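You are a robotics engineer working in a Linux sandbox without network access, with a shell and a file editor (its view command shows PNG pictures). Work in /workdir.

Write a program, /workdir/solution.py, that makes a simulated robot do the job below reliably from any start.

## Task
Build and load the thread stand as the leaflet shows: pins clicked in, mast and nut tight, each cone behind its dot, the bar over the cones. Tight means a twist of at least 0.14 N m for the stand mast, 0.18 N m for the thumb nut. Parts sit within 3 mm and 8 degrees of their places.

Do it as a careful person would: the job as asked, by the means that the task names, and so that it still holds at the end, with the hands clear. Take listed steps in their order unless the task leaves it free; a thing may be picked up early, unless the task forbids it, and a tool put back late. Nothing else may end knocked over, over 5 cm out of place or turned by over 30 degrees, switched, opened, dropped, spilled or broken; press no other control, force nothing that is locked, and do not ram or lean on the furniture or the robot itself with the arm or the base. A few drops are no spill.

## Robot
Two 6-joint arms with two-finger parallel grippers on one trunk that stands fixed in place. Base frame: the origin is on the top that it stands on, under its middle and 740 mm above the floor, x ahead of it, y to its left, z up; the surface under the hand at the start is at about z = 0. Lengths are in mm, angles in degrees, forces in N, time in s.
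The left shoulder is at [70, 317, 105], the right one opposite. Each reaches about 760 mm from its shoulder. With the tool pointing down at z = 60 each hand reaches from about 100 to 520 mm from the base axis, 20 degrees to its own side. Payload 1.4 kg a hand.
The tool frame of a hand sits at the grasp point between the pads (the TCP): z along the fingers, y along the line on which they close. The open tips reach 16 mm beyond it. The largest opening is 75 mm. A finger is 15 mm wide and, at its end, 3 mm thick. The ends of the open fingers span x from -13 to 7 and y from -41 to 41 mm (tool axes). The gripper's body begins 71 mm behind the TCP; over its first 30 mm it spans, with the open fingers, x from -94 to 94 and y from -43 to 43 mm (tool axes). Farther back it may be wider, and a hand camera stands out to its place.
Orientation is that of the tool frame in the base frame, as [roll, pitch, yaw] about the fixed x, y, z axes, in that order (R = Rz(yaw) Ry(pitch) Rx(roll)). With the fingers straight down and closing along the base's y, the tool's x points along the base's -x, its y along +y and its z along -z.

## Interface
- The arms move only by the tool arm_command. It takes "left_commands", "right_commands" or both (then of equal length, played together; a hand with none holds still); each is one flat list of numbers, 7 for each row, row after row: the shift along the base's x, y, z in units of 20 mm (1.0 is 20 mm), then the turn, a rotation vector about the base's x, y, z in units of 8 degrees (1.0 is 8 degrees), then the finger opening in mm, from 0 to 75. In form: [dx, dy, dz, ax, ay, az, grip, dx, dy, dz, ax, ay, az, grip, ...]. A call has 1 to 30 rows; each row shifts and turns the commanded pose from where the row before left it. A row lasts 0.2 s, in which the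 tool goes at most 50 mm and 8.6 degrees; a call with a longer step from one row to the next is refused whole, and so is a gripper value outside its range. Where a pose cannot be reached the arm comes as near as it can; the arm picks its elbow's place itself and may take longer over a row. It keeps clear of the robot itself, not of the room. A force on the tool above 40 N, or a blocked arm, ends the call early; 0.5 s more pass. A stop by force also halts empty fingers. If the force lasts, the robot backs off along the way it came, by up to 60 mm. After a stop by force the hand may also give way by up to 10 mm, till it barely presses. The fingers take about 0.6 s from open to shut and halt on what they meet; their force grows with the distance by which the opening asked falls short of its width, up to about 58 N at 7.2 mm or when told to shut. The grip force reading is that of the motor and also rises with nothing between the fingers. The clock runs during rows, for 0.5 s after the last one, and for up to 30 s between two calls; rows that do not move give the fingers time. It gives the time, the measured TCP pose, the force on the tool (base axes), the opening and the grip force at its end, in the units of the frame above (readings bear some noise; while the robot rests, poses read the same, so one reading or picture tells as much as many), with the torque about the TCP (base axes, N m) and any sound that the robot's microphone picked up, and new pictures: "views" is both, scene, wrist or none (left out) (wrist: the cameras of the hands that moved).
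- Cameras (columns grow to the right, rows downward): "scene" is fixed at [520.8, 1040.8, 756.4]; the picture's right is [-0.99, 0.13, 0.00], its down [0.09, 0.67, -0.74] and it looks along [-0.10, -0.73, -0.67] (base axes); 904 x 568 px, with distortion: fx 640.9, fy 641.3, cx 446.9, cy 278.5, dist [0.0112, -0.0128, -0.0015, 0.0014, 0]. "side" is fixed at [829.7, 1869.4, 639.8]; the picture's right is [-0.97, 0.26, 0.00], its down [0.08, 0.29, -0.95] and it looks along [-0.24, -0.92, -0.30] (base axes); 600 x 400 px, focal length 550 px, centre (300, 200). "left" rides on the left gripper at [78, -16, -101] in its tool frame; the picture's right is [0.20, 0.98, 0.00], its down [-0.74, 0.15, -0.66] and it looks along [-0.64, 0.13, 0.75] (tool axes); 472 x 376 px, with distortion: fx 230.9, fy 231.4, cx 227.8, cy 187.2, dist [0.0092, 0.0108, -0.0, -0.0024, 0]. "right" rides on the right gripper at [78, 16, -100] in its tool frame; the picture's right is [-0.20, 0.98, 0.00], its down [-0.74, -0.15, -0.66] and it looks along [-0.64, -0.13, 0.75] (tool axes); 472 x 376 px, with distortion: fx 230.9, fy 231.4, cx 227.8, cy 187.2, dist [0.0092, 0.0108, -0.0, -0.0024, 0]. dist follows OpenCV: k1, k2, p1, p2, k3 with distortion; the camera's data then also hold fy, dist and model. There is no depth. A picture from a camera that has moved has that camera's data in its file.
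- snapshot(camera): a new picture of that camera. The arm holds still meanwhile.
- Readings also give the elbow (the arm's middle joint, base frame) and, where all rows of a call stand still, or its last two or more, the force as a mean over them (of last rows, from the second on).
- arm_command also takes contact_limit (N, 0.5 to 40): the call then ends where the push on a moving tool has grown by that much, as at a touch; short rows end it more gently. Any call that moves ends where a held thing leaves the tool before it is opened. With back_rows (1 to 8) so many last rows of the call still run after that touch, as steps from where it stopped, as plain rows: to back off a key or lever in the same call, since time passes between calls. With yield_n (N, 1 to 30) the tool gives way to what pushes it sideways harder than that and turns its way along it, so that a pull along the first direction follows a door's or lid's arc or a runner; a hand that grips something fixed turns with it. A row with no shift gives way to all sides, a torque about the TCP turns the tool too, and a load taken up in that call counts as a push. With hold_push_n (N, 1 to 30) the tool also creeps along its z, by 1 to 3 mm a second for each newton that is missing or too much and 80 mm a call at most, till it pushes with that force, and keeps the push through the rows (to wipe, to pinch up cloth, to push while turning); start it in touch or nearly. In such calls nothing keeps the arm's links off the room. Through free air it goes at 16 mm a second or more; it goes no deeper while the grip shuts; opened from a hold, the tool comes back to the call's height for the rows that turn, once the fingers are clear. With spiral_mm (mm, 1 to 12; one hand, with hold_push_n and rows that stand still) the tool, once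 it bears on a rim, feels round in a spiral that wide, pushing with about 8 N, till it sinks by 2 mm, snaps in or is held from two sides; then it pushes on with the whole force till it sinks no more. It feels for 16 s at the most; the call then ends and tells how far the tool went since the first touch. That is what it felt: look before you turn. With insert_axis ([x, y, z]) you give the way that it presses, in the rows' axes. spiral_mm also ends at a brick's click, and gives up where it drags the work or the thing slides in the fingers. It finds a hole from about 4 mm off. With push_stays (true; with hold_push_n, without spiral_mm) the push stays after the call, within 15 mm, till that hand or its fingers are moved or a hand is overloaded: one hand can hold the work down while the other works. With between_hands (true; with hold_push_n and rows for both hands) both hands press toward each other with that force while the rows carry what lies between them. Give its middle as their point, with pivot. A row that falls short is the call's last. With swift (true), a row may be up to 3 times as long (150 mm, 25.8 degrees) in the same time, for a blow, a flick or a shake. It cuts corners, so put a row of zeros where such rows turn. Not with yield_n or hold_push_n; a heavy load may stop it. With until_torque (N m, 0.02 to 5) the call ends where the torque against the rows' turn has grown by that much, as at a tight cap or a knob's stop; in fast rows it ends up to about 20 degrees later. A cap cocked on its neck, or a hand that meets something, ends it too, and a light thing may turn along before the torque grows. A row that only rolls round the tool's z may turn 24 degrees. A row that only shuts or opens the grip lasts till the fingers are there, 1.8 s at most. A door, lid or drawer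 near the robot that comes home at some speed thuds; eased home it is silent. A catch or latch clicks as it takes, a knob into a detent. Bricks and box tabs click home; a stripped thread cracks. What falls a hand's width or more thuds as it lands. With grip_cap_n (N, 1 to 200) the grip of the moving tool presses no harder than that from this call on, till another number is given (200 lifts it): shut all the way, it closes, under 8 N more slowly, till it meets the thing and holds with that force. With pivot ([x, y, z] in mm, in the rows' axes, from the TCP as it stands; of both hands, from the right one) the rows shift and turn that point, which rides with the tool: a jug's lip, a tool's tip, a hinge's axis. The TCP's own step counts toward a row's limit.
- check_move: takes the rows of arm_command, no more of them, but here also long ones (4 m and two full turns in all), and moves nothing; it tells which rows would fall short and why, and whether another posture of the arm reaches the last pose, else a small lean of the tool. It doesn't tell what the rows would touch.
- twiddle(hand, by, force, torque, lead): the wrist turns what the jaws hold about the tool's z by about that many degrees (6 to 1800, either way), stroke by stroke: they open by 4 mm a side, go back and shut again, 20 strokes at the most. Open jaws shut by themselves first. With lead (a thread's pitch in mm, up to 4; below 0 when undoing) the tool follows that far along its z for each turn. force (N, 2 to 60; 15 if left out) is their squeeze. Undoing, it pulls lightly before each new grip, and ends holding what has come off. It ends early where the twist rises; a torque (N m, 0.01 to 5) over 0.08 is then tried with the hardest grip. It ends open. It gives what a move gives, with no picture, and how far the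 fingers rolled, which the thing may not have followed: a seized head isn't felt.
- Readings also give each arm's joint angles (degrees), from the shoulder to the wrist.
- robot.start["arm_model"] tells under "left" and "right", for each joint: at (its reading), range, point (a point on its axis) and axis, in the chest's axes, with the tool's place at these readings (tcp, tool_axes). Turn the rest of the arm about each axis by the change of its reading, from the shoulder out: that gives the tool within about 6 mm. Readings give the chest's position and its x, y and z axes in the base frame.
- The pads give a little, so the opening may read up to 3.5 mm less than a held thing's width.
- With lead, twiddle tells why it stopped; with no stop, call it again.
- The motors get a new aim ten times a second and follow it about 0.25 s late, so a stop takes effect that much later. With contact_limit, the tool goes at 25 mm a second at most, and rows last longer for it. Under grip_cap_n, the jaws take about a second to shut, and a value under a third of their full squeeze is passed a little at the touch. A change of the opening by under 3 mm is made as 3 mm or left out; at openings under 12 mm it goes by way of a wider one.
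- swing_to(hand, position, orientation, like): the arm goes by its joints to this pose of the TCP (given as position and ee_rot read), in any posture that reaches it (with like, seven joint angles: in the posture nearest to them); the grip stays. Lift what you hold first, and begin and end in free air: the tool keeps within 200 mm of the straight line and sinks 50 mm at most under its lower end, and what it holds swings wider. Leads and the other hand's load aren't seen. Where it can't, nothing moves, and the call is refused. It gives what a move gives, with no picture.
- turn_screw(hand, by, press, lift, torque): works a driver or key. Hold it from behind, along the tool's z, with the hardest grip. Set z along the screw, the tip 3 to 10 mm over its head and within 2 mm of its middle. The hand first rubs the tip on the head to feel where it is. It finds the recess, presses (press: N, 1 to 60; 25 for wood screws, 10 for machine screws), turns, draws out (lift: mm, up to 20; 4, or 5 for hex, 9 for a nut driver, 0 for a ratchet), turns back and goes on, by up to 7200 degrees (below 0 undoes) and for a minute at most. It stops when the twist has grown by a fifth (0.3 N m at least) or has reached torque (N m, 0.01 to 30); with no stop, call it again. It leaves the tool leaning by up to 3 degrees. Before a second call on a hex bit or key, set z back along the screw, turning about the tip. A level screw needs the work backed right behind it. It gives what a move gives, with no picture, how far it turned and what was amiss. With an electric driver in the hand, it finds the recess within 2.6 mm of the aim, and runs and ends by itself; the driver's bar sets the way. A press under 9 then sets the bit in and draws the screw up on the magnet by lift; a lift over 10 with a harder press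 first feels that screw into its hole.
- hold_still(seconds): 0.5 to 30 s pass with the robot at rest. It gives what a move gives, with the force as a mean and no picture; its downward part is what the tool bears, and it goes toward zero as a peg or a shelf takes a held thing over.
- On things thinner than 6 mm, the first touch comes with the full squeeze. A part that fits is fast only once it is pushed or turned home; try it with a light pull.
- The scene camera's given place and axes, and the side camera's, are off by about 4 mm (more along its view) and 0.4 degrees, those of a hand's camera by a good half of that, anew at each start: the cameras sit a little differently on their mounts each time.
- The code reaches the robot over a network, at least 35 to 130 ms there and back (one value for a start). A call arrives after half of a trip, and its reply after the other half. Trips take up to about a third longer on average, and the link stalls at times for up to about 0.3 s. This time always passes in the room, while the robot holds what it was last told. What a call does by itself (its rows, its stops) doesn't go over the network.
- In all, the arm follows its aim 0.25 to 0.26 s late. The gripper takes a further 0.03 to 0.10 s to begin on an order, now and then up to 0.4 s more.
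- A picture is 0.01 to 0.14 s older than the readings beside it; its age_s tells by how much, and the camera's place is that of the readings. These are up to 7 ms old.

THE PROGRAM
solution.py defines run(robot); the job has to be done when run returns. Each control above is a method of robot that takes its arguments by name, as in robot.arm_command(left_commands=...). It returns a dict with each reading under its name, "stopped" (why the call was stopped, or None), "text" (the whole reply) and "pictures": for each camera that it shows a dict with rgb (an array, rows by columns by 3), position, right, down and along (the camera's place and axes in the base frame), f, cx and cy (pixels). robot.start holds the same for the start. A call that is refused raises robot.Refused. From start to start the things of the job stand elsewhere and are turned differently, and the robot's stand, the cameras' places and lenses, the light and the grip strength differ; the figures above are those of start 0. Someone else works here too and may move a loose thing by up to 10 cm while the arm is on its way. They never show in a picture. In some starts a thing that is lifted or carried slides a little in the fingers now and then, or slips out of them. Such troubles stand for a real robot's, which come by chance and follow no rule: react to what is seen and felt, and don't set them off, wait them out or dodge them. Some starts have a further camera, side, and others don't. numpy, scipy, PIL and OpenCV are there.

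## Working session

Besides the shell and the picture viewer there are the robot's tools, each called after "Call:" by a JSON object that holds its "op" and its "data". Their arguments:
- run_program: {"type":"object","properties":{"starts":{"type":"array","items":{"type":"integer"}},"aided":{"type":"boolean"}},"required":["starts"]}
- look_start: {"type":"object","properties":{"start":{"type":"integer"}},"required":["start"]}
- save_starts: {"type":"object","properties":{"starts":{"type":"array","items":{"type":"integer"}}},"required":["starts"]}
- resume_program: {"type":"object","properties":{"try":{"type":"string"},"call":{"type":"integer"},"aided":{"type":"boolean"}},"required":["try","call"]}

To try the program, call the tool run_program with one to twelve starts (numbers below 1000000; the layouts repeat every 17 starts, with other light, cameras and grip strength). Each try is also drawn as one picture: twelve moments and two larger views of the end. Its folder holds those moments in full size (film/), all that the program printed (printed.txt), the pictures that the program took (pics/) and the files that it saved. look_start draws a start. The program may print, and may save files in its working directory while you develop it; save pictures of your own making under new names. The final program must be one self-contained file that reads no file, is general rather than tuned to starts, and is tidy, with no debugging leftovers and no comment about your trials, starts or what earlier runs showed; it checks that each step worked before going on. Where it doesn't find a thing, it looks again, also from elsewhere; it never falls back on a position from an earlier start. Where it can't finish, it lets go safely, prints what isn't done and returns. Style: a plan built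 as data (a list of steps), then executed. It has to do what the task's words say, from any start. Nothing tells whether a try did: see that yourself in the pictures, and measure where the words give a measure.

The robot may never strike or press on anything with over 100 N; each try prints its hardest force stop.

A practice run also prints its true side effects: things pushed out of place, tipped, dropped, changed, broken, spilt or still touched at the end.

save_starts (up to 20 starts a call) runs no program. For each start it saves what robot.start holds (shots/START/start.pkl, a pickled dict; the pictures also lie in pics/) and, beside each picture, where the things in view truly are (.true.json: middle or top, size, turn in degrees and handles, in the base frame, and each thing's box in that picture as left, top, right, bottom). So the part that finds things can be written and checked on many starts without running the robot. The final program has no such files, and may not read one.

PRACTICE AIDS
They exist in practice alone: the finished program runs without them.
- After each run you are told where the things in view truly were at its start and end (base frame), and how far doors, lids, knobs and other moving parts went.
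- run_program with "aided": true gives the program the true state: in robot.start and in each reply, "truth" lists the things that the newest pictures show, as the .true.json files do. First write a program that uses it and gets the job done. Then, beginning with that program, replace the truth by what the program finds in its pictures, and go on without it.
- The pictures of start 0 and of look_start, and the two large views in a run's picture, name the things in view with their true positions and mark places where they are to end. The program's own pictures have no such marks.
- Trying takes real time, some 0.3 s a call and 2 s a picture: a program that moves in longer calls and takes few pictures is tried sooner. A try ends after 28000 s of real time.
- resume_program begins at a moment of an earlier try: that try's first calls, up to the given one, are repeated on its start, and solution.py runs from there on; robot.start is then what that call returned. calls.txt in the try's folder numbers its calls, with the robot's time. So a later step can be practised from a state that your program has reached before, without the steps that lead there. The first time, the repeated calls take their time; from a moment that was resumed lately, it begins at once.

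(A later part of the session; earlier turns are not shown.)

```bash
cd /workdir && cat dev/src/70_grasp.py dev/src/80_hands.py
```

```text
# ---------------------------------------------------------------- choosing how to hold things

@dataclass(frozen=True)
class Grip:
    """How a kind of thing is held."""
    height: float  # of the TCP above the thing's foot
    width: float  # of the thing between the pads
    squeeze: float
    lean: float  # the preferred angle between the fingers and the thing's axis
    setback: float = 0.0  # how far the TCP stays short of that axis
    spins: tuple = tuple(range(0, 360, 10))  # directions, in the thing's frame, to reach along
    drawback: float = 0.0  # how far the hand draws back as it lifts
    leans: tuple = tuple(range(5, 56, 5))
    rolls: tuple = (0, 180)  # the spins for a thing that lies on its side
    play: float = 13.0  # between the thing and each open finger

    @property
    def wide(self):
        return self.width + 2 * self.play

    @property
    def loose(self):
        return self.width + 16

    def tool(self, spin, lean):
        """The tool's pose in the thing's frame."""
        return tool_pose(self.height * UP - np.sign(lean) * self.setback * towards(spin), spin, lean)


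GRIPS = {"mast": Grip(134, 24, 40, 25), "pin": Grip(67, 12, 60, 15, leans=tuple(range(5, 36, 5))),
         "holder": Grip(26, 31, 30, 15), "cone": Grip(82, 44, 25, 20),
         "bar": Grip(20, 22, 60, 35, 8, (90, 270)), "nut": Grip(21, 29, 34, 35, 6),
         "cushion": Grip(27.5, 38, 25, 40, 6)}
# Grips that bring in what lies too near or too far for those above.
FETCHING_GRIPS = {"bar": [replace(GRIPS["bar"], setback=70)],
                  "cushion": [Grip(31, 38, 15, 55, 15, drawback=15)],
                  "holder": [Grip(31, 31, 20, 55, 12, drawback=15)],
                  "cone": [Grip(82, 44, 25, 55, 10, drawback=15)]}
# Grips that stand a fallen thing up, and those that lay it down again where that can be done.
STEEP, ACROSS = (45, 50, 55, 60, 65, 70), (55, 70, 85, 100, 115, 130, -50, -65, -80, -95, -110, -125)
ROLLED = (0, 18, -18, 180, 198, 162)
RIGHTING_GRIPS = {"cone": Grip(82, 44, 35, 55, 8, leans=STEEP, rolls=ROLLED, play=10),
                  "pin": Grip(60, 12, 60, 55, 12, leans=STEEP),
                  "mast": Grip(134, 24, 60, 55, 7, leans=STEEP)}
TURNING_GRIPS = {kind: [replace(grip, lean=100, leans=ACROSS)] for kind, grip in RIGHTING_GRIPS.items()}
TURNING_GRIPS["cone"] = [replace(TURNING_GRIPS["cone"][0], height=height, width=width, setback=11, play=8)
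                         for height, width in ((55, 48), (88, 43), (22, 53))]
LIFT = 32.0


def grip_for(thing):
    return (RIGHTING_GRIPS if lying(thing.pose()) else GRIPS)[thing.kind]


@dataclass
class Reach:
    """One way for an arm to have a thing in hand at some place."""
    merit: float
    arm: Arm = None
    grip: Grip = None
    gap: float = 0.0  # of the open fingers
    place: Fixed = None  # where the thing is, or is to go
    lean: float = 0.0
    spin: float = 0.0
    standoff: np.ndarray = None  # from where the open hand comes, or whither it leaves

    def tool(self, thing, spin=None):
        return thing.pose() @ self.grip.tool(self.spin if spin is None else spin, self.lean)


NO_REACH = Reach(-99.0, grip=GRIPS["pin"])


def ease(q):
    """A penalty, zero or less, for postures near the arm's limits or with a much bent wrist."""
    q = np.nan_to_num(q)
    return -(0.8 * (12 - joint_margin(q)).clip(0) + 0.25 * (40 - q[..., 2]).clip(0)
             + 0.05 * np.abs(q[..., 4] - 90) + 0.02 * np.abs(q[..., 5]))


def comfort(space, poses):
    """The merit of poses of the tool, by their room and their posture; -99 where impossible."""
    q = space.arm.angles_for(poses)
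    room = space.clearance(q)
    return np.where(room < 3, -99, 3 * (room - 9).clip(None, 0) + 0.5 * room.clip(9, 22) + ease(q))


def reaches(world, arm, thing, grip, gap, place, rise, sweep):
    """For each lean, the best reach at a thing at a place with the fingers open by gap. The thing
    comes or leaves straight up by rise, and is turned by sweep to either side."""
    T = place.pose()
    space = Space(world, arm, gap, alone=True, work=(thing, T))
    options = list(itertools.product(grip.leans, grip.rolls if lying(T) else grip.spins))
    tools = np.array([T @ grip.tool(spin, lean) for lean, spin in options])
    merit, back = np.full(len(options), 99.0), np.cross(UP, tools[:, :3, 1])

    def worth(poses, room=space):
        out, live = np.full(len(poses), -99.0), merit > -20
        if live.any():
            out[live] = comfort(room, poses[live])
        return out

    def moved(by):
        out = tools.copy()
        out[:, :3, 3] += by
        return out

    for turn in {0, sweep, -sweep, sweep / 2, -sweep / 2}:
        merit = np.minimum(merit, worth(T @ pose(yaw=turn) @ inv(T) @ tools))
    shut = Space(world, arm, grip.width, alone=True, work=(thing, T))
    del shut.solids[thing]
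    merit = np.minimum(merit, worth(tools, shut))
    for part in (1, 0.5):
        merit = np.minimum(merit, worth(moved(part * (rise * UP + grip.drawback * back))) + 3)
    top = max(carry(T, piece)[:, 2].max() for piece in thing.shape.hulls)
    ways = [np.outer(top + 40 - tools[:, 2, 3], UP), back * (grip.width / 2 + 45) + 25 * UP]
    exits = [np.min([worth(moved(part * way)) + 4 * part for part in (1, 0.7, 0.35)], 0) - 2 * k
             for k, way in enumerate(ways)]
    merit = np.minimum(merit, np.max(exits, 0))
    best = dict.fromkeys(grip.leans, NO_REACH)
    for k, (lean, spin) in enumerate(options):
        if merit[k] > best[lean].merit:
            best[lean] = Reach(merit[k], arm, grip, gap, place, lean, spin,
                               ways[np.argmax(exits, 0)[k]][k])
    return list(best.values())


def takes(world, thing, grip, place):
    """The reaches, by arm and lean, for taking a thing that stands at a place."""
    return [reach for arm in world.arms.values()
            for reach in reaches(world, arm, thing, grip, grip.wide, place, LIFT, 0)]


def puts(world, thing, grip, places, rise=LIFT, sweep=0):
    """The reaches, by arm and lean, for putting a thing at the best of some places."""
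    found = [[reach for arm in world.arms.values()
              for reach in reaches(world, arm, thing, grip, grip.loose, place, rise, sweep)]
             for place in places]
    return [best_reach(rivals) for rivals in zip(*found)]


@dataclass
class Carry:
    """A thing with a take and a put by the same arm at the same lean."""
    thing: Thing
    take: Reach
    put: Reach

    @property
    def merit(self):
        merits = self.take.merit, self.put.merit
        return min(merits) + 0.2 * max(merits) - 0.12 * abs(abs(self.put.lean) - self.put.grip.lean)


def best_carry(thing, take_reaches, put_reaches):
    return max((Carry(thing, *pair) for pair in zip(take_reaches, put_reaches)), key=lambda c: c.merit)


def free_spots(world, thing, arms, rest):
    """Places on the bare table within reach of some arms, well away from everything else, for a
    thing that rests there in some pose."""
    balls = thing.shape.balls()
    for _ in range(3000):
        T = world.table.pose() @ pose(world.rng.uniform((170, -400, 0), (600, 400, 0)),
                                      yaw=world.rng.uniform(0, 360)) @ rest
        points = carry(T, balls[:, :3])
        if (points[:, 0].min() > 135 and all(norm(T[:3, 3] - arm_base(a.side)) < 600 for a in arms)
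                and all(other.shape.distance(carry(inv(other.pose()), points)).min() > 35
                        for other in world.things if other is not thing)):
            yield Fixed(world.table, T)


def best_reach(options):
    return max(options, key=lambda reach: reach.merit)


def relay(world, thing, put_reaches):
    """The best way in two carries by a spot on the table: its merit and the first carry."""
    usual, best = grip_for(thing), (-99.0, None)
    rest, others = ((FALLEN[thing.kind], TURNING_GRIPS[thing.kind]) if lying(thing.pose())
                    else (pose(), FETCHING_GRIPS.get(thing.kind, [])))
    first_takes = takes(world, thing, usual, thing)
    for other in others:
        if best_reach(first_takes).merit < 0:
            first_takes = max(first_takes, takes(world, thing, other, thing),
                              key=lambda options: best_reach(options).merit)
    take, put = best_reach(first_takes), best_reach(put_reaches)
    if min(take.merit, put.merit) < -50:
        return best
    for spot in itertools.islice(free_spots(world, thing, (take.arm, put.arm), rest), 40):
        second = best_carry(thing, takes(world, thing, usual, spot), put_reaches)
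        if second.merit > best[0]:
            first = best_carry(thing, first_takes, puts(world, thing, take.grip, [spot]))
            best = max(best, (min(first.merit, second.merit), first), key=lambda entry: entry[0])
        if best[0] > min(5, take.merit - 2, put.merit - 2):
            break
    return best


# ---------------------------------------------------------------- taking and putting

HOVER = 16.0  # how far above the mouth of its guide a part is brought
# Where to try next when a part has come down on the rim of its guide: ahead of the hand, which its
# camera judges worst, and to its left.
PROBES = [(0, 0), (-1.5, 0), (1.5, 0), (0, 0), (-3, 0), (3, 0), (0, 1.6), (0, -1.6), (-1.8, 1.6),
          (1.8, -1.6), (1.8, 1.6), (-1.8, -1.6), (-4.5, 0), (4.5, 0)]


class Handler(Surveyor):
    """Takes things, brings them to their places by sight and by touch, and lets them go."""

    def grasp(self, thing, reach):
        arm = reach.arm

        def goal(part=0.0):
            return shifted(reach.tool(thing), part * reach.standoff)

        if not self.other(arm).parked:
            self.make_way(self.other(arm), arm, arm.angles_for(goal(1))[0])
        self.travel(arm, arm.angles_for(goal(1))[0], reach.gap)
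        self.expect(arm, thing)
        self.settle(arm, goal(1), 5, 8)
        self.steer(arm, goal(0.35))
        self.expect(arm, thing)
        self.steer(arm, goal())
        self.expect(arm, thing, 0.3)
        self.settle(arm, goal(), 2, 2.2)
        self.close_on(reach, thing, reach.grip.squeeze)
        thing.hand_over(arm.tool)
        arm.held, arm.spin = thing, reach.spin
        self.belief.loosen(thing.index, spread(1, 0.3, 1, bool(thing.shape.slabs)))
        self.centre_in_hand(arm)

    def take(self, thing, reach):
        arm = reach.arm
        self.grasp(thing, reach)
        T = arm.tool.pose()
        self.steer(arm, shifted(T, LIFT * UP + reach.grip.drawback * np.cross(UP, T[:3, 1])), push=0)
        arm.doubt += 2
        self.check_hold(arm)

    def expect(self, arm, thing, needed=0.45):
        """Make sure that the hand's camera shows a thing where it is believed to be."""
        count, share = self.look(arm.side).support.get(thing, (0, 0))
        if count >= 10 and share < needed * thing.plainness:
            raise Astray(thing)

    def close_on(self, reach, thing, squeeze):
        arm = reach.arm
        self.set_grip(arm, 0, grip_cap_n=squeeze)
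        note("closed", thing.name, arm.gap, inv(thing.pose()) @ arm.tool.pose())  # DBG
        if not -6 < arm.gap - reach.grip.width < 0.1 * reach.grip.width:
            raise Astray(thing)

    def check_hold(self, arm):
        """Look whether the thing is still in the hand and where, and the plate still in its place."""
        thing = arm.held
        if arm.gap < GRIPS[thing.kind].width - 8:
            raise Slipped(thing)
        self.belief.loosen(thing.index, spread(z=0.5))
        view = self.look(arm.side)
        note("inhand", inv(thing.value), arm.gap, "%d/%.2f" % view.support.get(thing))  # DBG
        count, share = view.support.get(self.plate, (0, 0))
        if count >= 60 and share < 0.35 * self.plate.plainness:
            raise Astray(self.plate)

    def holding_at(self, reach, height=0.0, aside=(0, 0, 0)):
        """The tool's pose that has the held thing at some height over its place."""
        arm = reach.arm
        T = reach.place.pose() @ pose(aside, yaw=reach.spin - arm.spin)
        return shifted(T, height * UP) @ inv(arm.held.value)

    def offset(self, reach):
        """Where the held thing's foot is, seen from its place, with z up."""
        T = reach.place.pose()
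        return carry(inv(pose(T[:3, 3]) if lying(T) else T), reach.arm.held.at())

    def bring(self, reach, height):
        arm = reach.arm
        self.travel(arm, arm.angles_for(self.holding_at(reach, height))[0])
        self.check_hold(arm)

    def second_opinion(self, reach):
        """Let the other hand's camera see how the held thing stands to its place."""
        arm, thing = reach.arm, reach.arm.held
        self.belief.loosen(thing.index, spread(1.5, 3, 2.5))
        self.centre_in_hand(arm)
        points = np.vstack([thing.at(), reach.place.pose()[:3, 3]])
        self.overlook([self.other(arm)], points, np.ones(2))
        self.busy = arm
        self.check_hold(arm)

    def enter(self, reach, mouth):
        """Lower the held thing into the mouth of its guide, feeling for it if need be."""
        arm, thing, self.sounds = reach.arm, reach.arm.held, ""
        self.steer(arm, self.holding_at(reach, mouth + 8))
        self.check_hold(arm)
        for ahead, left in PROBES:
            aside = ahead * towards(reach.spin) + left * towards(reach.spin + 90)
            for _ in range(4):
                self.alight(arm, self.holding_at(reach, mouth + 4.5, aside))
                if norm((self.offset(reach) - aside)[:2]) < 1.1:
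                    break
            before = self.offset(reach)  # DBG
            here, below = arm.angles_for(np.array([self.holding_at(reach, z, aside)
                                                   for z in (self.offset(reach)[2], mouth - 8)]))
            self.proceed(arm, arm.aim + np.outer(np.linspace(0.2, 1, 5), below - here))
            felt = self.offset(reach)  # DBG
            self.check_hold(arm)
            depth = mouth - self.offset(reach)[2]
            R = rot(-UP * reach.spin * DEG)  # DBG
            note("probe", thing.kind, (ahead, left), R @ before - mouth * UP, R @ felt - mouth * UP, R @ self.offset(reach) - mouth * UP, arm.force[2])  # DBG
            if depth > 2.4:
                return
            if depth < -2:
                thing.value = thing.value @ pose(depth * UP)
            self.steer(arm, self.holding_at(reach, mouth + 7), push=0)
        raise Trouble(f"the {thing.name} did not find its way in")

    def lower(self, reach):
        """Go on down, in short steps, till the held thing bears on something."""
        height = self.offset(reach)[2]
        for _ in range(12):
            goal = max(height - 12, -2)
            self.steer(reach.arm, self.holding_at(reach, goal), 8, push=0)
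            before, height = height, self.offset(reach)[2]
            note("lower", self.offset(reach), reach.arm.force)  # DBG
            if height < 1.5 or height > (before + goal) / 2:
                return

    def settle_in(self, reach, height, sigma):
        """From now on the held thing counts as standing at its place."""
        arm, place = reach.arm, reach.place
        arm.held.put(place.parent, place.value @ pose(height * UP), sigma)
        arm.held, arm.doubt = None, arm.doubt + 2

    def let_go(self, reach):
        arm = reach.arm
        if arm.grip == 0:
            self.relax(arm)
            self.set_grip(arm, reach.grip.loose)
        arm.refuge = shifted(arm.tool.pose(), reach.standoff)
        self.steer(arm, arm.refuge)

    def set_down(self, reach, mouth=0.0):
        """Put the held thing on the table, or into a socket that is so deep."""
        self.bring(reach, max(mouth + HOVER, 25))
        if mouth:
            self.enter(reach, mouth)
            self.lower(reach)
            self.settle_in(reach, self.offset(reach)[2], spread(0.4, 1.5, 0.5))
        else:
            self.lower(reach)
            self.settle_in(reach, 0, spread(3, 0.1, 0.03, 2))
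        self.let_go(reach)
        self.look(reach.arm.side)

    def drop_gently(self, arm):
        """Lower the held thing till it touches whatever is below, and open the hand."""
        for height in np.arange(arm.held.at()[2], -5, -20.0):
            if self.play(arm, self.line(arm, shifted(arm.tool.pose(), -min(height + 5, 20) * UP)),
                         contact_limit=12):
                break
        arm.held.hand_over(self.table)
        arm.held, arm.refuge = None, None
        self.back_off(arm)

    def back_off(self, arm):
        """Stop pressing, open an empty hand and go back to free air."""
        self.relax(arm)
        if not arm.held and arm.grip < arm.gap - 2:
            self.set_grip(arm, arm.gap + 20)
        with contextlib.suppress(Trouble):
            self.steer(arm, shifted(arm.tool.pose(), 40 * UP) if arm.refuge is None else arm.refuge)
```

```bash
cd /workdir && cat dev/src/85_fasten.py dev/src/90_plan.py
```

```text
# ---------------------------------------------------------------- fastening

TIGHT = {"mast": 0.14, "nut": 0.18}  # N m
TWIST_MARGIN = 0.08
# Points on the edges of the shut fingers, from their tip back.
PUSHER = np.array([(0, 0, 17.0)] + [(x, side * y, z) for z, far, y in
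                                    ((17, -5, 3), (11, -10.5, 4), (5, -16, 5), (-1, -21.5, 6), (-7, -27, 7))
                                    for x in (5, far) for side in (-1, 1)])


class Builder(Handler):
    """Fastens the parts that are in their places."""

    def arc(self, reach, thing, start, end, **options):
        """Turn the hand about a thing's axis from one spin to another."""
        spins = np.linspace(start, end, 2 + int(abs(end - start) / 5))[1:]
        poses = np.array([reach.tool(thing, spin) for spin in spins])
        self.follow(reach.arm, reach.arm.angles_for(poses), **options)

    def stroke_ends(self, reach, thing):
        """The spins between which the hand can turn freely about a thing."""
        space = Space(self, reach.arm, reach.gap, work=(thing, thing.pose()))
        ends = []
        for sense in (1, -1):
            spins = reach.spin + sense * np.arange(0, 61, 5)
            merit = comfort(space, np.array([reach.tool(thing, spin) for spin in spins]))
            free = np.cumprod(merit[1:] >= min(0, reach.merit - 2)).sum()
            ends.append(spins[max(free, 3)])
        return ends

    def screw(self, reach, thing, seat):
        """Turn a part clockwise, stroke by stroke, till two strokes in a row end against its seat.
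        The squeeze is such that the pads slip before the thread comes to harm."""
        arm, grip, spin = reach.arm, reach.grip, reach.spin
        first, last = self.stroke_ends(reach, thing)
        idle, tight, squeeze = [], 0, grip.squeeze
        for stroke in range(45):
            push = 2 * (stroke < 3)
            self.arc(reach, thing, spin, last, pace=16 if tight or push else 28, push=push)
            twist = arm.torque[2] - np.median(idle or [0.1])
            note("stroke", spin, last, twist, arm.torque[2], arm.force, thing.value[:3, 3])  # DBG
            tight = tight + 1 if twist > TIGHT[thing.kind] + TWIST_MARGIN else 0
            if not tight and twist > 0.15:
                squeeze += 5
            if push or twist > 0.1:
                self.relax(arm)
            self.set_grip(arm, grip.loose)
            spin = reach.spin if tight == 2 else min(last + 30, first) if tight else first
            self.arc(reach, thing, last, spin, pace=38)
            idle.append(-arm.torque[2])
            self.belief.loosen(thing.index, spread(z=0.5))
            self.expect(arm, thing, 0.3)
            if tight == 2:
                if thing.value[2, 3] > seat + 2.5:
                    raise Trouble(f"the {thing.name} binds above its seat")
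                return
            self.settle(arm, reach.tool(thing, spin), 2, 1.5)
            self.close_on(reach, thing, squeeze)
        raise Trouble(f"the {thing.name} does not get tight")

    def centre(self, reach):
        """Set a part that has some play down again till it stands in the middle of its place."""
        for allowed in np.linspace(0.9, 2, 8):
            self.check_hold(reach.arm)
            note("centre", self.offset(reach))  # DBG
            if norm(self.offset(reach)[:2]) < allowed:
                return
            self.steer(reach.arm, self.holding_at(reach, 9))
            self.alight(reach.arm, self.holding_at(reach, 4))
            self.lower(reach)

    def skew(self, bar):
        """By how much the bar is turned from the row of the cones."""
        return wrap(bearing((inv(self.plate.pose()) @ bar.pose())[:3, 0]), 180)

    def shove(self, bar, turn):
        """The arm and the tool's poses with which shut fingers best turn the bar on the mast."""
        best, T = (-99.0, None, None), bar.pose()
        turns = np.linspace(-4 * np.sign(turn), turn, 3 + int(abs(turn) / 5))
        for arm in self.arms.values():
            spaces = [Space(self, arm, 0, alone=True, work=(bar, T @ pose(yaw=turns[k] + 5 * np.sign(turn))))
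                      for k in (0, -1)]
            for end, lean in itertools.product((-125, -95, 95, 125), (20, 30, 40)):
                side = np.sign(end * turn)
                poses = []
                for P in (T @ pose(yaw=angle) for angle in turns):
                    tip = carry(P, (side * 11, end, -7))
                    heading = bearing(tip - arm_base(arm.side))
                    tool = tool_pose((0, 0, 0), heading, lean)
                    finger = carry(tool, PUSHER)
                    finger = finger[finger[:, 2] < finger[:, 2].min() + 17]
                    out = side * P[:3, 0]
                    poses.append(shifted(tool, tip - finger[0] - out * ((finger - finger[0]) @ out).min()))
                poses = np.array([shifted(poses[0], 35 * UP), *poses, shifted(poses[-1], 35 * UP)])
                merit = min(comfort(spaces[0], poses[:2]).min(), comfort(spaces[1], poses[-2:]).min(),
                            ease(arm.angles_for(poses)).min() + 6) + 0.03 * abs(end) \
                    + 4 * (unit(poses[-2, :3, 2] * [1, 1, 0]) @ -out)
                best = max(best, (merit, arm, poses), key=lambda entry: entry[0])
        note("shove", turn, best[0], best[1].side, best[2][1], best[2][-2])  # DBG
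        if best[0] < -30:
            raise Trouble("no arm can turn the bar")
        return best[1:]

    def swivel(self, bar):
        """Push the bar round till it lies over the cones."""
        for allowed in np.linspace(1.5, 4, 7):
            self.look("scene")
            skew = self.skew(bar)
            note("skew", skew, bar.value)  # DBG
            if abs(skew) < allowed:
                return
            turn = -skew * (0.92 if abs(skew) > 15 else 1)
            arm, poses = self.shove(bar, turn)
            self.travel(arm, arm.angles_for(poses[0])[0], 0)
            self.look(arm.side)
            self.steer(arm, poses[1])
            self.follow(arm, arm.angles_for(poses[2:-1]), 4)
            bar.value = bar.value @ pose(yaw=turn)
            self.belief.loosen(bar.index, spread(0.2, 0, 0.5, 4))
            self.steer(arm, poses[-3])
            self.steer(arm, shifted(arm.tool.pose(), 35 * UP))
            self.look(arm.side)
        raise Trouble("the bar does not stay over the cones")

    def click(self, reach):
        """Press a part down harder and harder till it clicks home."""
        arm, rest = reach.arm, reach.arm.aim
        for _ in range(14):
            note("click", arm.force, self.offset(reach))  # DBG
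            if ("snap" in self.sounds or arm.force[2] > 33
                    or self.play(arm, arm.aim + np.outer((0.5, 1), arm.give(arm.q, 3)))):
                break
        self.play(arm, rows_along(arm.side, arm.aim, [rest], 20))


# ---------------------------------------------------------------- the plan

@dataclass(frozen=True)
class Step:
    """A part and its place on the plate."""
    kind: str
    foot: tuple  # in the plate's frame
    mouth: float  # how far above its place the part meets what guides it there
    fastening: str = None
    dot: int = None  # the dot whose colour the part has to have

    def __str__(self):
        return f"the {self.kind} at {self.foot[1]:.0f} mm along the row"


PIN_FOOT, FLANGE = 16.0, 4.0
PIN_TOP, BAR_FOOT = PIN_FOOT + PIN_LENGTH, BOSS_TOP + MAST_SHOULDER
PLAN = [
    Step("mast", (ROW_X, 0, BOSS_TOP), STUD_TOP - BOSS_TOP, "screw"),
    *(Step("pin", (ROW_X, y, PIN_FOOT), BOSS_TOP - PIN_FOOT, "click") for y in STATIONS),
    *(Step("holder", (ROW_X, y, BOSS_TOP), PIN_TOP - BOSS_TOP) for y in STATIONS),
    *(Step("cone", (ROW_X, STATIONS[k], BOSS_TOP + FLANGE), PIN_TOP - BOSS_TOP - FLANGE, "centre", k)
      for k in (1, 2, 0, 3)),
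    Step("bar", (ROW_X, 0, BAR_FOOT), MAST_LENGTH - MAST_SHOULDER, "swivel"),
    Step("nut", (ROW_X, 0, BAR_FOOT + 10), MAST_LENGTH - MAST_SHOULDER - 10, "screw"),
    Step("cushion", (RING_X, 0, PLATE_TOP), 7.2),
]
ATTEMPTS = 8


class Job(Builder):
    """Carries out the plan."""

    def __init__(self, robot):
        super().__init__(robot)
        self.carry, self.source = None, None  # the carry under way, and where its thing came from
        self.fastened, self.done = set(), set()  # steps before and after their inspection

    def part_at(self, step):
        """The part that is believed to be at a step's place, if any."""
        return next((t for t in self.things if t.kind == step.kind and t.parent is self.plate
                     and norm(t.value[:2, 3] - step.foot[:2]) < 15), None)

    def seat_reaches(self, step, thing):
        """The reaches for putting a part at its place; a fallen cone is stood on the table first."""
        if thing.kind == "cone" and lying(thing.pose()):
            spots = itertools.islice(free_spots(self, thing, (), pose()), 25)
            return puts(self, thing, grip_for(thing), spots)
        if thing.parent is self.plate:
            yaws = [bearing(thing.value[:3, 0])]
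        else:
            yaws = range(0, 180, 15) if step.fastening == "swivel" else [0]
        places = [Fixed(self.plate, self.plate.pose() @ pose(step.foot, yaw=yaw)) for yaw in yaws]
        return puts(self, thing, grip_for(thing), places, step.mouth + HOVER,
                    30 * (step.fastening == "screw"))

    def choose(self, step, later):
        """The carry for a step that leaves the best ones for the later steps of its kind; if none
        is good, the first carry of a relay."""
        colour = None if step.dot is None else self.dots[step.dot]
        parts = [t for t in self.all(step.kind, colour) if t.parent is not self.plate]
        steps = [step] + [s for s in later if (s.kind, s.dot) == (step.kind, step.dot)]
        parts = [t for t in parts if lying(t.pose())][:1] or parts
        if not parts:
            raise Trouble(f"there is no {step.kind} left")
        seats = [self.seat_reaches(s, parts[0]) for s in steps]
        carries = [[best_carry(part, reach, seat) for seat in seats] for part, reach in
                   ((part, takes(self, part, grip_for(part), part)) for part in parts)]
        order = max(itertools.permutations(carries, min(len(parts), len(steps))),
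                    key=lambda rows: sum(np.clip(row[k].merit, -8, 9) for k, row in enumerate(rows)))
        best = order[0][0]
        merit = best.merit
        if merit < 0 and best.thing.parent is self.table:
            merit, best = max((merit + 3, best), relay(self, best.thing, seats[0]),
                              key=lambda entry: entry[0])
        if merit < -25:
            raise Blocked(f"no arm can bring the {step.kind} to its place")
        return best

    def pick_up(self, step, later):
        self.review()
        self.carry = carry = self.choose(step, later)
        self.source = Fixed(carry.thing.parent, carry.thing.pose())
        note("CARRY", carry.thing.name, carry.merit, carry.take.arm.side, carry.take.lean, carry.take.spin, carry.put.spin, carry.put.place.pose())  # DBG
        self.take(carry.thing, carry.take)

    def take_anew(self, step, thing):
        """Grasp a part that is at its place but not yet fastened there."""
        options = self.seat_reaches(step, thing)
        self.carry = best_carry(thing, options, options)
        reach, self.source = self.carry.take, self.carry.take.place
        if reach.merit < -25:
            raise Trouble(f"no arm can get at the {thing.name}")
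        note("ANEW", thing.name, reach.merit, reach.lean, thing.value)  # DBG
        self.grasp(thing, reach)

    def fasten(self, step, reach, thing):
        self.lower(reach)
        if step.fastening == "click":
            self.click(reach)
        if step.fastening == "centre":
            self.centre(reach)
        height = self.offset(reach)[2] if step.fastening == "screw" else 0
        play = 1.2 if step.fastening == "centre" else 0.4
        self.settle_in(reach, height, spread(play, 1.5, 0.5, 3 * bool(thing.shape.slabs)))
        if step.fastening == "screw":
            self.screw(reach, thing, step.foot[2])
        if step.fastening == "click" and "snap" not in self.sounds:
            raise Trouble(f"the {thing.name} did not click")
        self.fastened.add(step)
        self.let_go(reach)

    def inspect(self, step, thing):
        """Make sure by sight that a part sits at its place."""
        view = self.look(self.busy.side)
        for _ in range(3):
            self.reconsider(view, thing, spread(z=10), 0.12)
            count, share = view.support[thing]
            note("MOUNTED", thing.name, thing.value, count, share)  # DBG
            if count >= 15 and share > 0.55 * thing.plainness:
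                break
            view = self.overlook(list(self.arms.values()), thing.at([thing.shape.height * UP]), [1.0])
        else:
            raise Astray(thing)
        if norm(thing.value[:3, 3] - step.foot) > 2.7:
            self.fastened.discard(step)
            self.sounds = ""
            raise Trouble(f"the {thing.name} does not sit right")

    def perform(self, step, later):
        """Do a step, or what is left of it."""
        while step not in self.fastened or not self.part_at(step):
            self.fastened.discard(step)
            if self.part_at(step):
                self.take_anew(step, self.part_at(step))
            else:
                if self.carry and self.carry.put.arm.held:
                    self.second_opinion(self.carry.put)
                else:
                    self.pick_up(step, later)
                reach = self.carry.put
                mouth = step.mouth * (reach.place.parent is self.plate)
                if not mouth or reach.grip is not GRIPS[step.kind]:
                    self.set_down(reach, mouth)
                    continue
                self.bring(reach, mouth + HOVER)
                self.enter(reach, mouth)
            self.fasten(step, self.carry.put, self.carry.thing)
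        self.inspect(step, self.part_at(step))
        if step.fastening == "swivel":
            self.swivel(self.part_at(step))
        self.done.add(step)

    def recover(self, trouble):
        """Get the hand into free air, and find what has gone astray."""
        note("TROUBLE", trouble)  # DBG
        arm = self.busy
        if isinstance(trouble, Slipped):
            trouble.thing.hand_over(self.table)
            arm.held, self.lost = None, trouble.thing
        self.back_off(arm)
        if isinstance(trouble, Astray):
            self.lost = self.rack if trouble.thing.parent is self.rack else trouble.thing
        if self.lost:
            thing, before = self.lost, self.lost.at()
            ends = (self.source, self.carry.put.place) if self.carry and self.carry.thing is thing else ()
            self.seek(thing, [place for place in ends if place.parent is not self.table])
            if isinstance(trouble, Astray) and norm(thing.at() - before) < 4:
                trouble.thing.plainness *= 0.6

    def achieve(self, step, later):
        trouble = None
        for _ in range(ATTEMPTS):
            try:
                if trouble:
                    self.recover(trouble)
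                return self.perform(step, later)
            except Trouble as new:
                trouble = new
        raise trouble

    def work_off(self, pending):
        """Do steps in their order; one whose part is hemmed in waits for the others of its kind."""
        postponed = set()
        while pending:
            step = pending.pop(0)
            checkpoint(self)  # DBG
            try:
                self.achieve(step, pending)
            except Blocked:
                peers = sum(other.kind == step.kind for other in pending)
                if not peers or step in postponed or any(arm.held for arm in self.arms.values()):
                    raise
                postponed.add(step)
                pending.insert(peers, step)

    def audit(self, plan):
        """Look the finished stand over; if the nut has dragged the bar along, both are to do again."""
        bar, = self.all("bar")
        self.belief.loosen(bar.index, spread(yaw=5))
        self.look("scene")
        holes = bar.at([(0, y, 0) for y in STATIONS])
        self.overlook(list(self.arms.values()), holes, np.ones(len(holes)))
        note("AUDIT", self.skew(bar))  # DBG
        if abs(self.skew(bar)) > 6:
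            self.done -= {step for step in plan if step.kind in ("bar", "nut")}
            self.fastened -= {step for step in plan if step.kind == "nut"}

    def stand_back(self):
        """Give back what a hand still holds, and draw both hands away."""
        for arm in self.arms.values():
            with contextlib.suppress(Trouble):
                if arm.held:
                    self.back_off(arm)
                    self.set_down(replace(self.carry.take, place=self.source),
                                  (RACK_TOP - RACK_FLOOR) * (self.source.parent is self.rack))
            with contextlib.suppress(Trouble):
                if arm.held:
                    self.drop_gently(arm)
                if arm.refuge is not None:
                    self.back_off(arm)
                self.make_way(arm, self.other(arm), self.other(arm).q)

    def execute(self, plan):
        try:
            self.survey()
            for _ in range(3):
                self.work_off([step for step in plan if step not in self.done])
                self.audit(plan)
                if self.done == set(plan):
                    break
        except Trouble as trouble:
            note("GIVING UP", trouble)  # DBG
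            print(f"Giving up: {trouble}.")
        finally:
            self.stand_back()
            undone = [str(step) for step in plan if step not in self.done]
            print("Not done: " + "; ".join(undone) if undone else "The thread stand is built and loaded.")


def run(robot):
    Job(robot).execute(PLAN)
```

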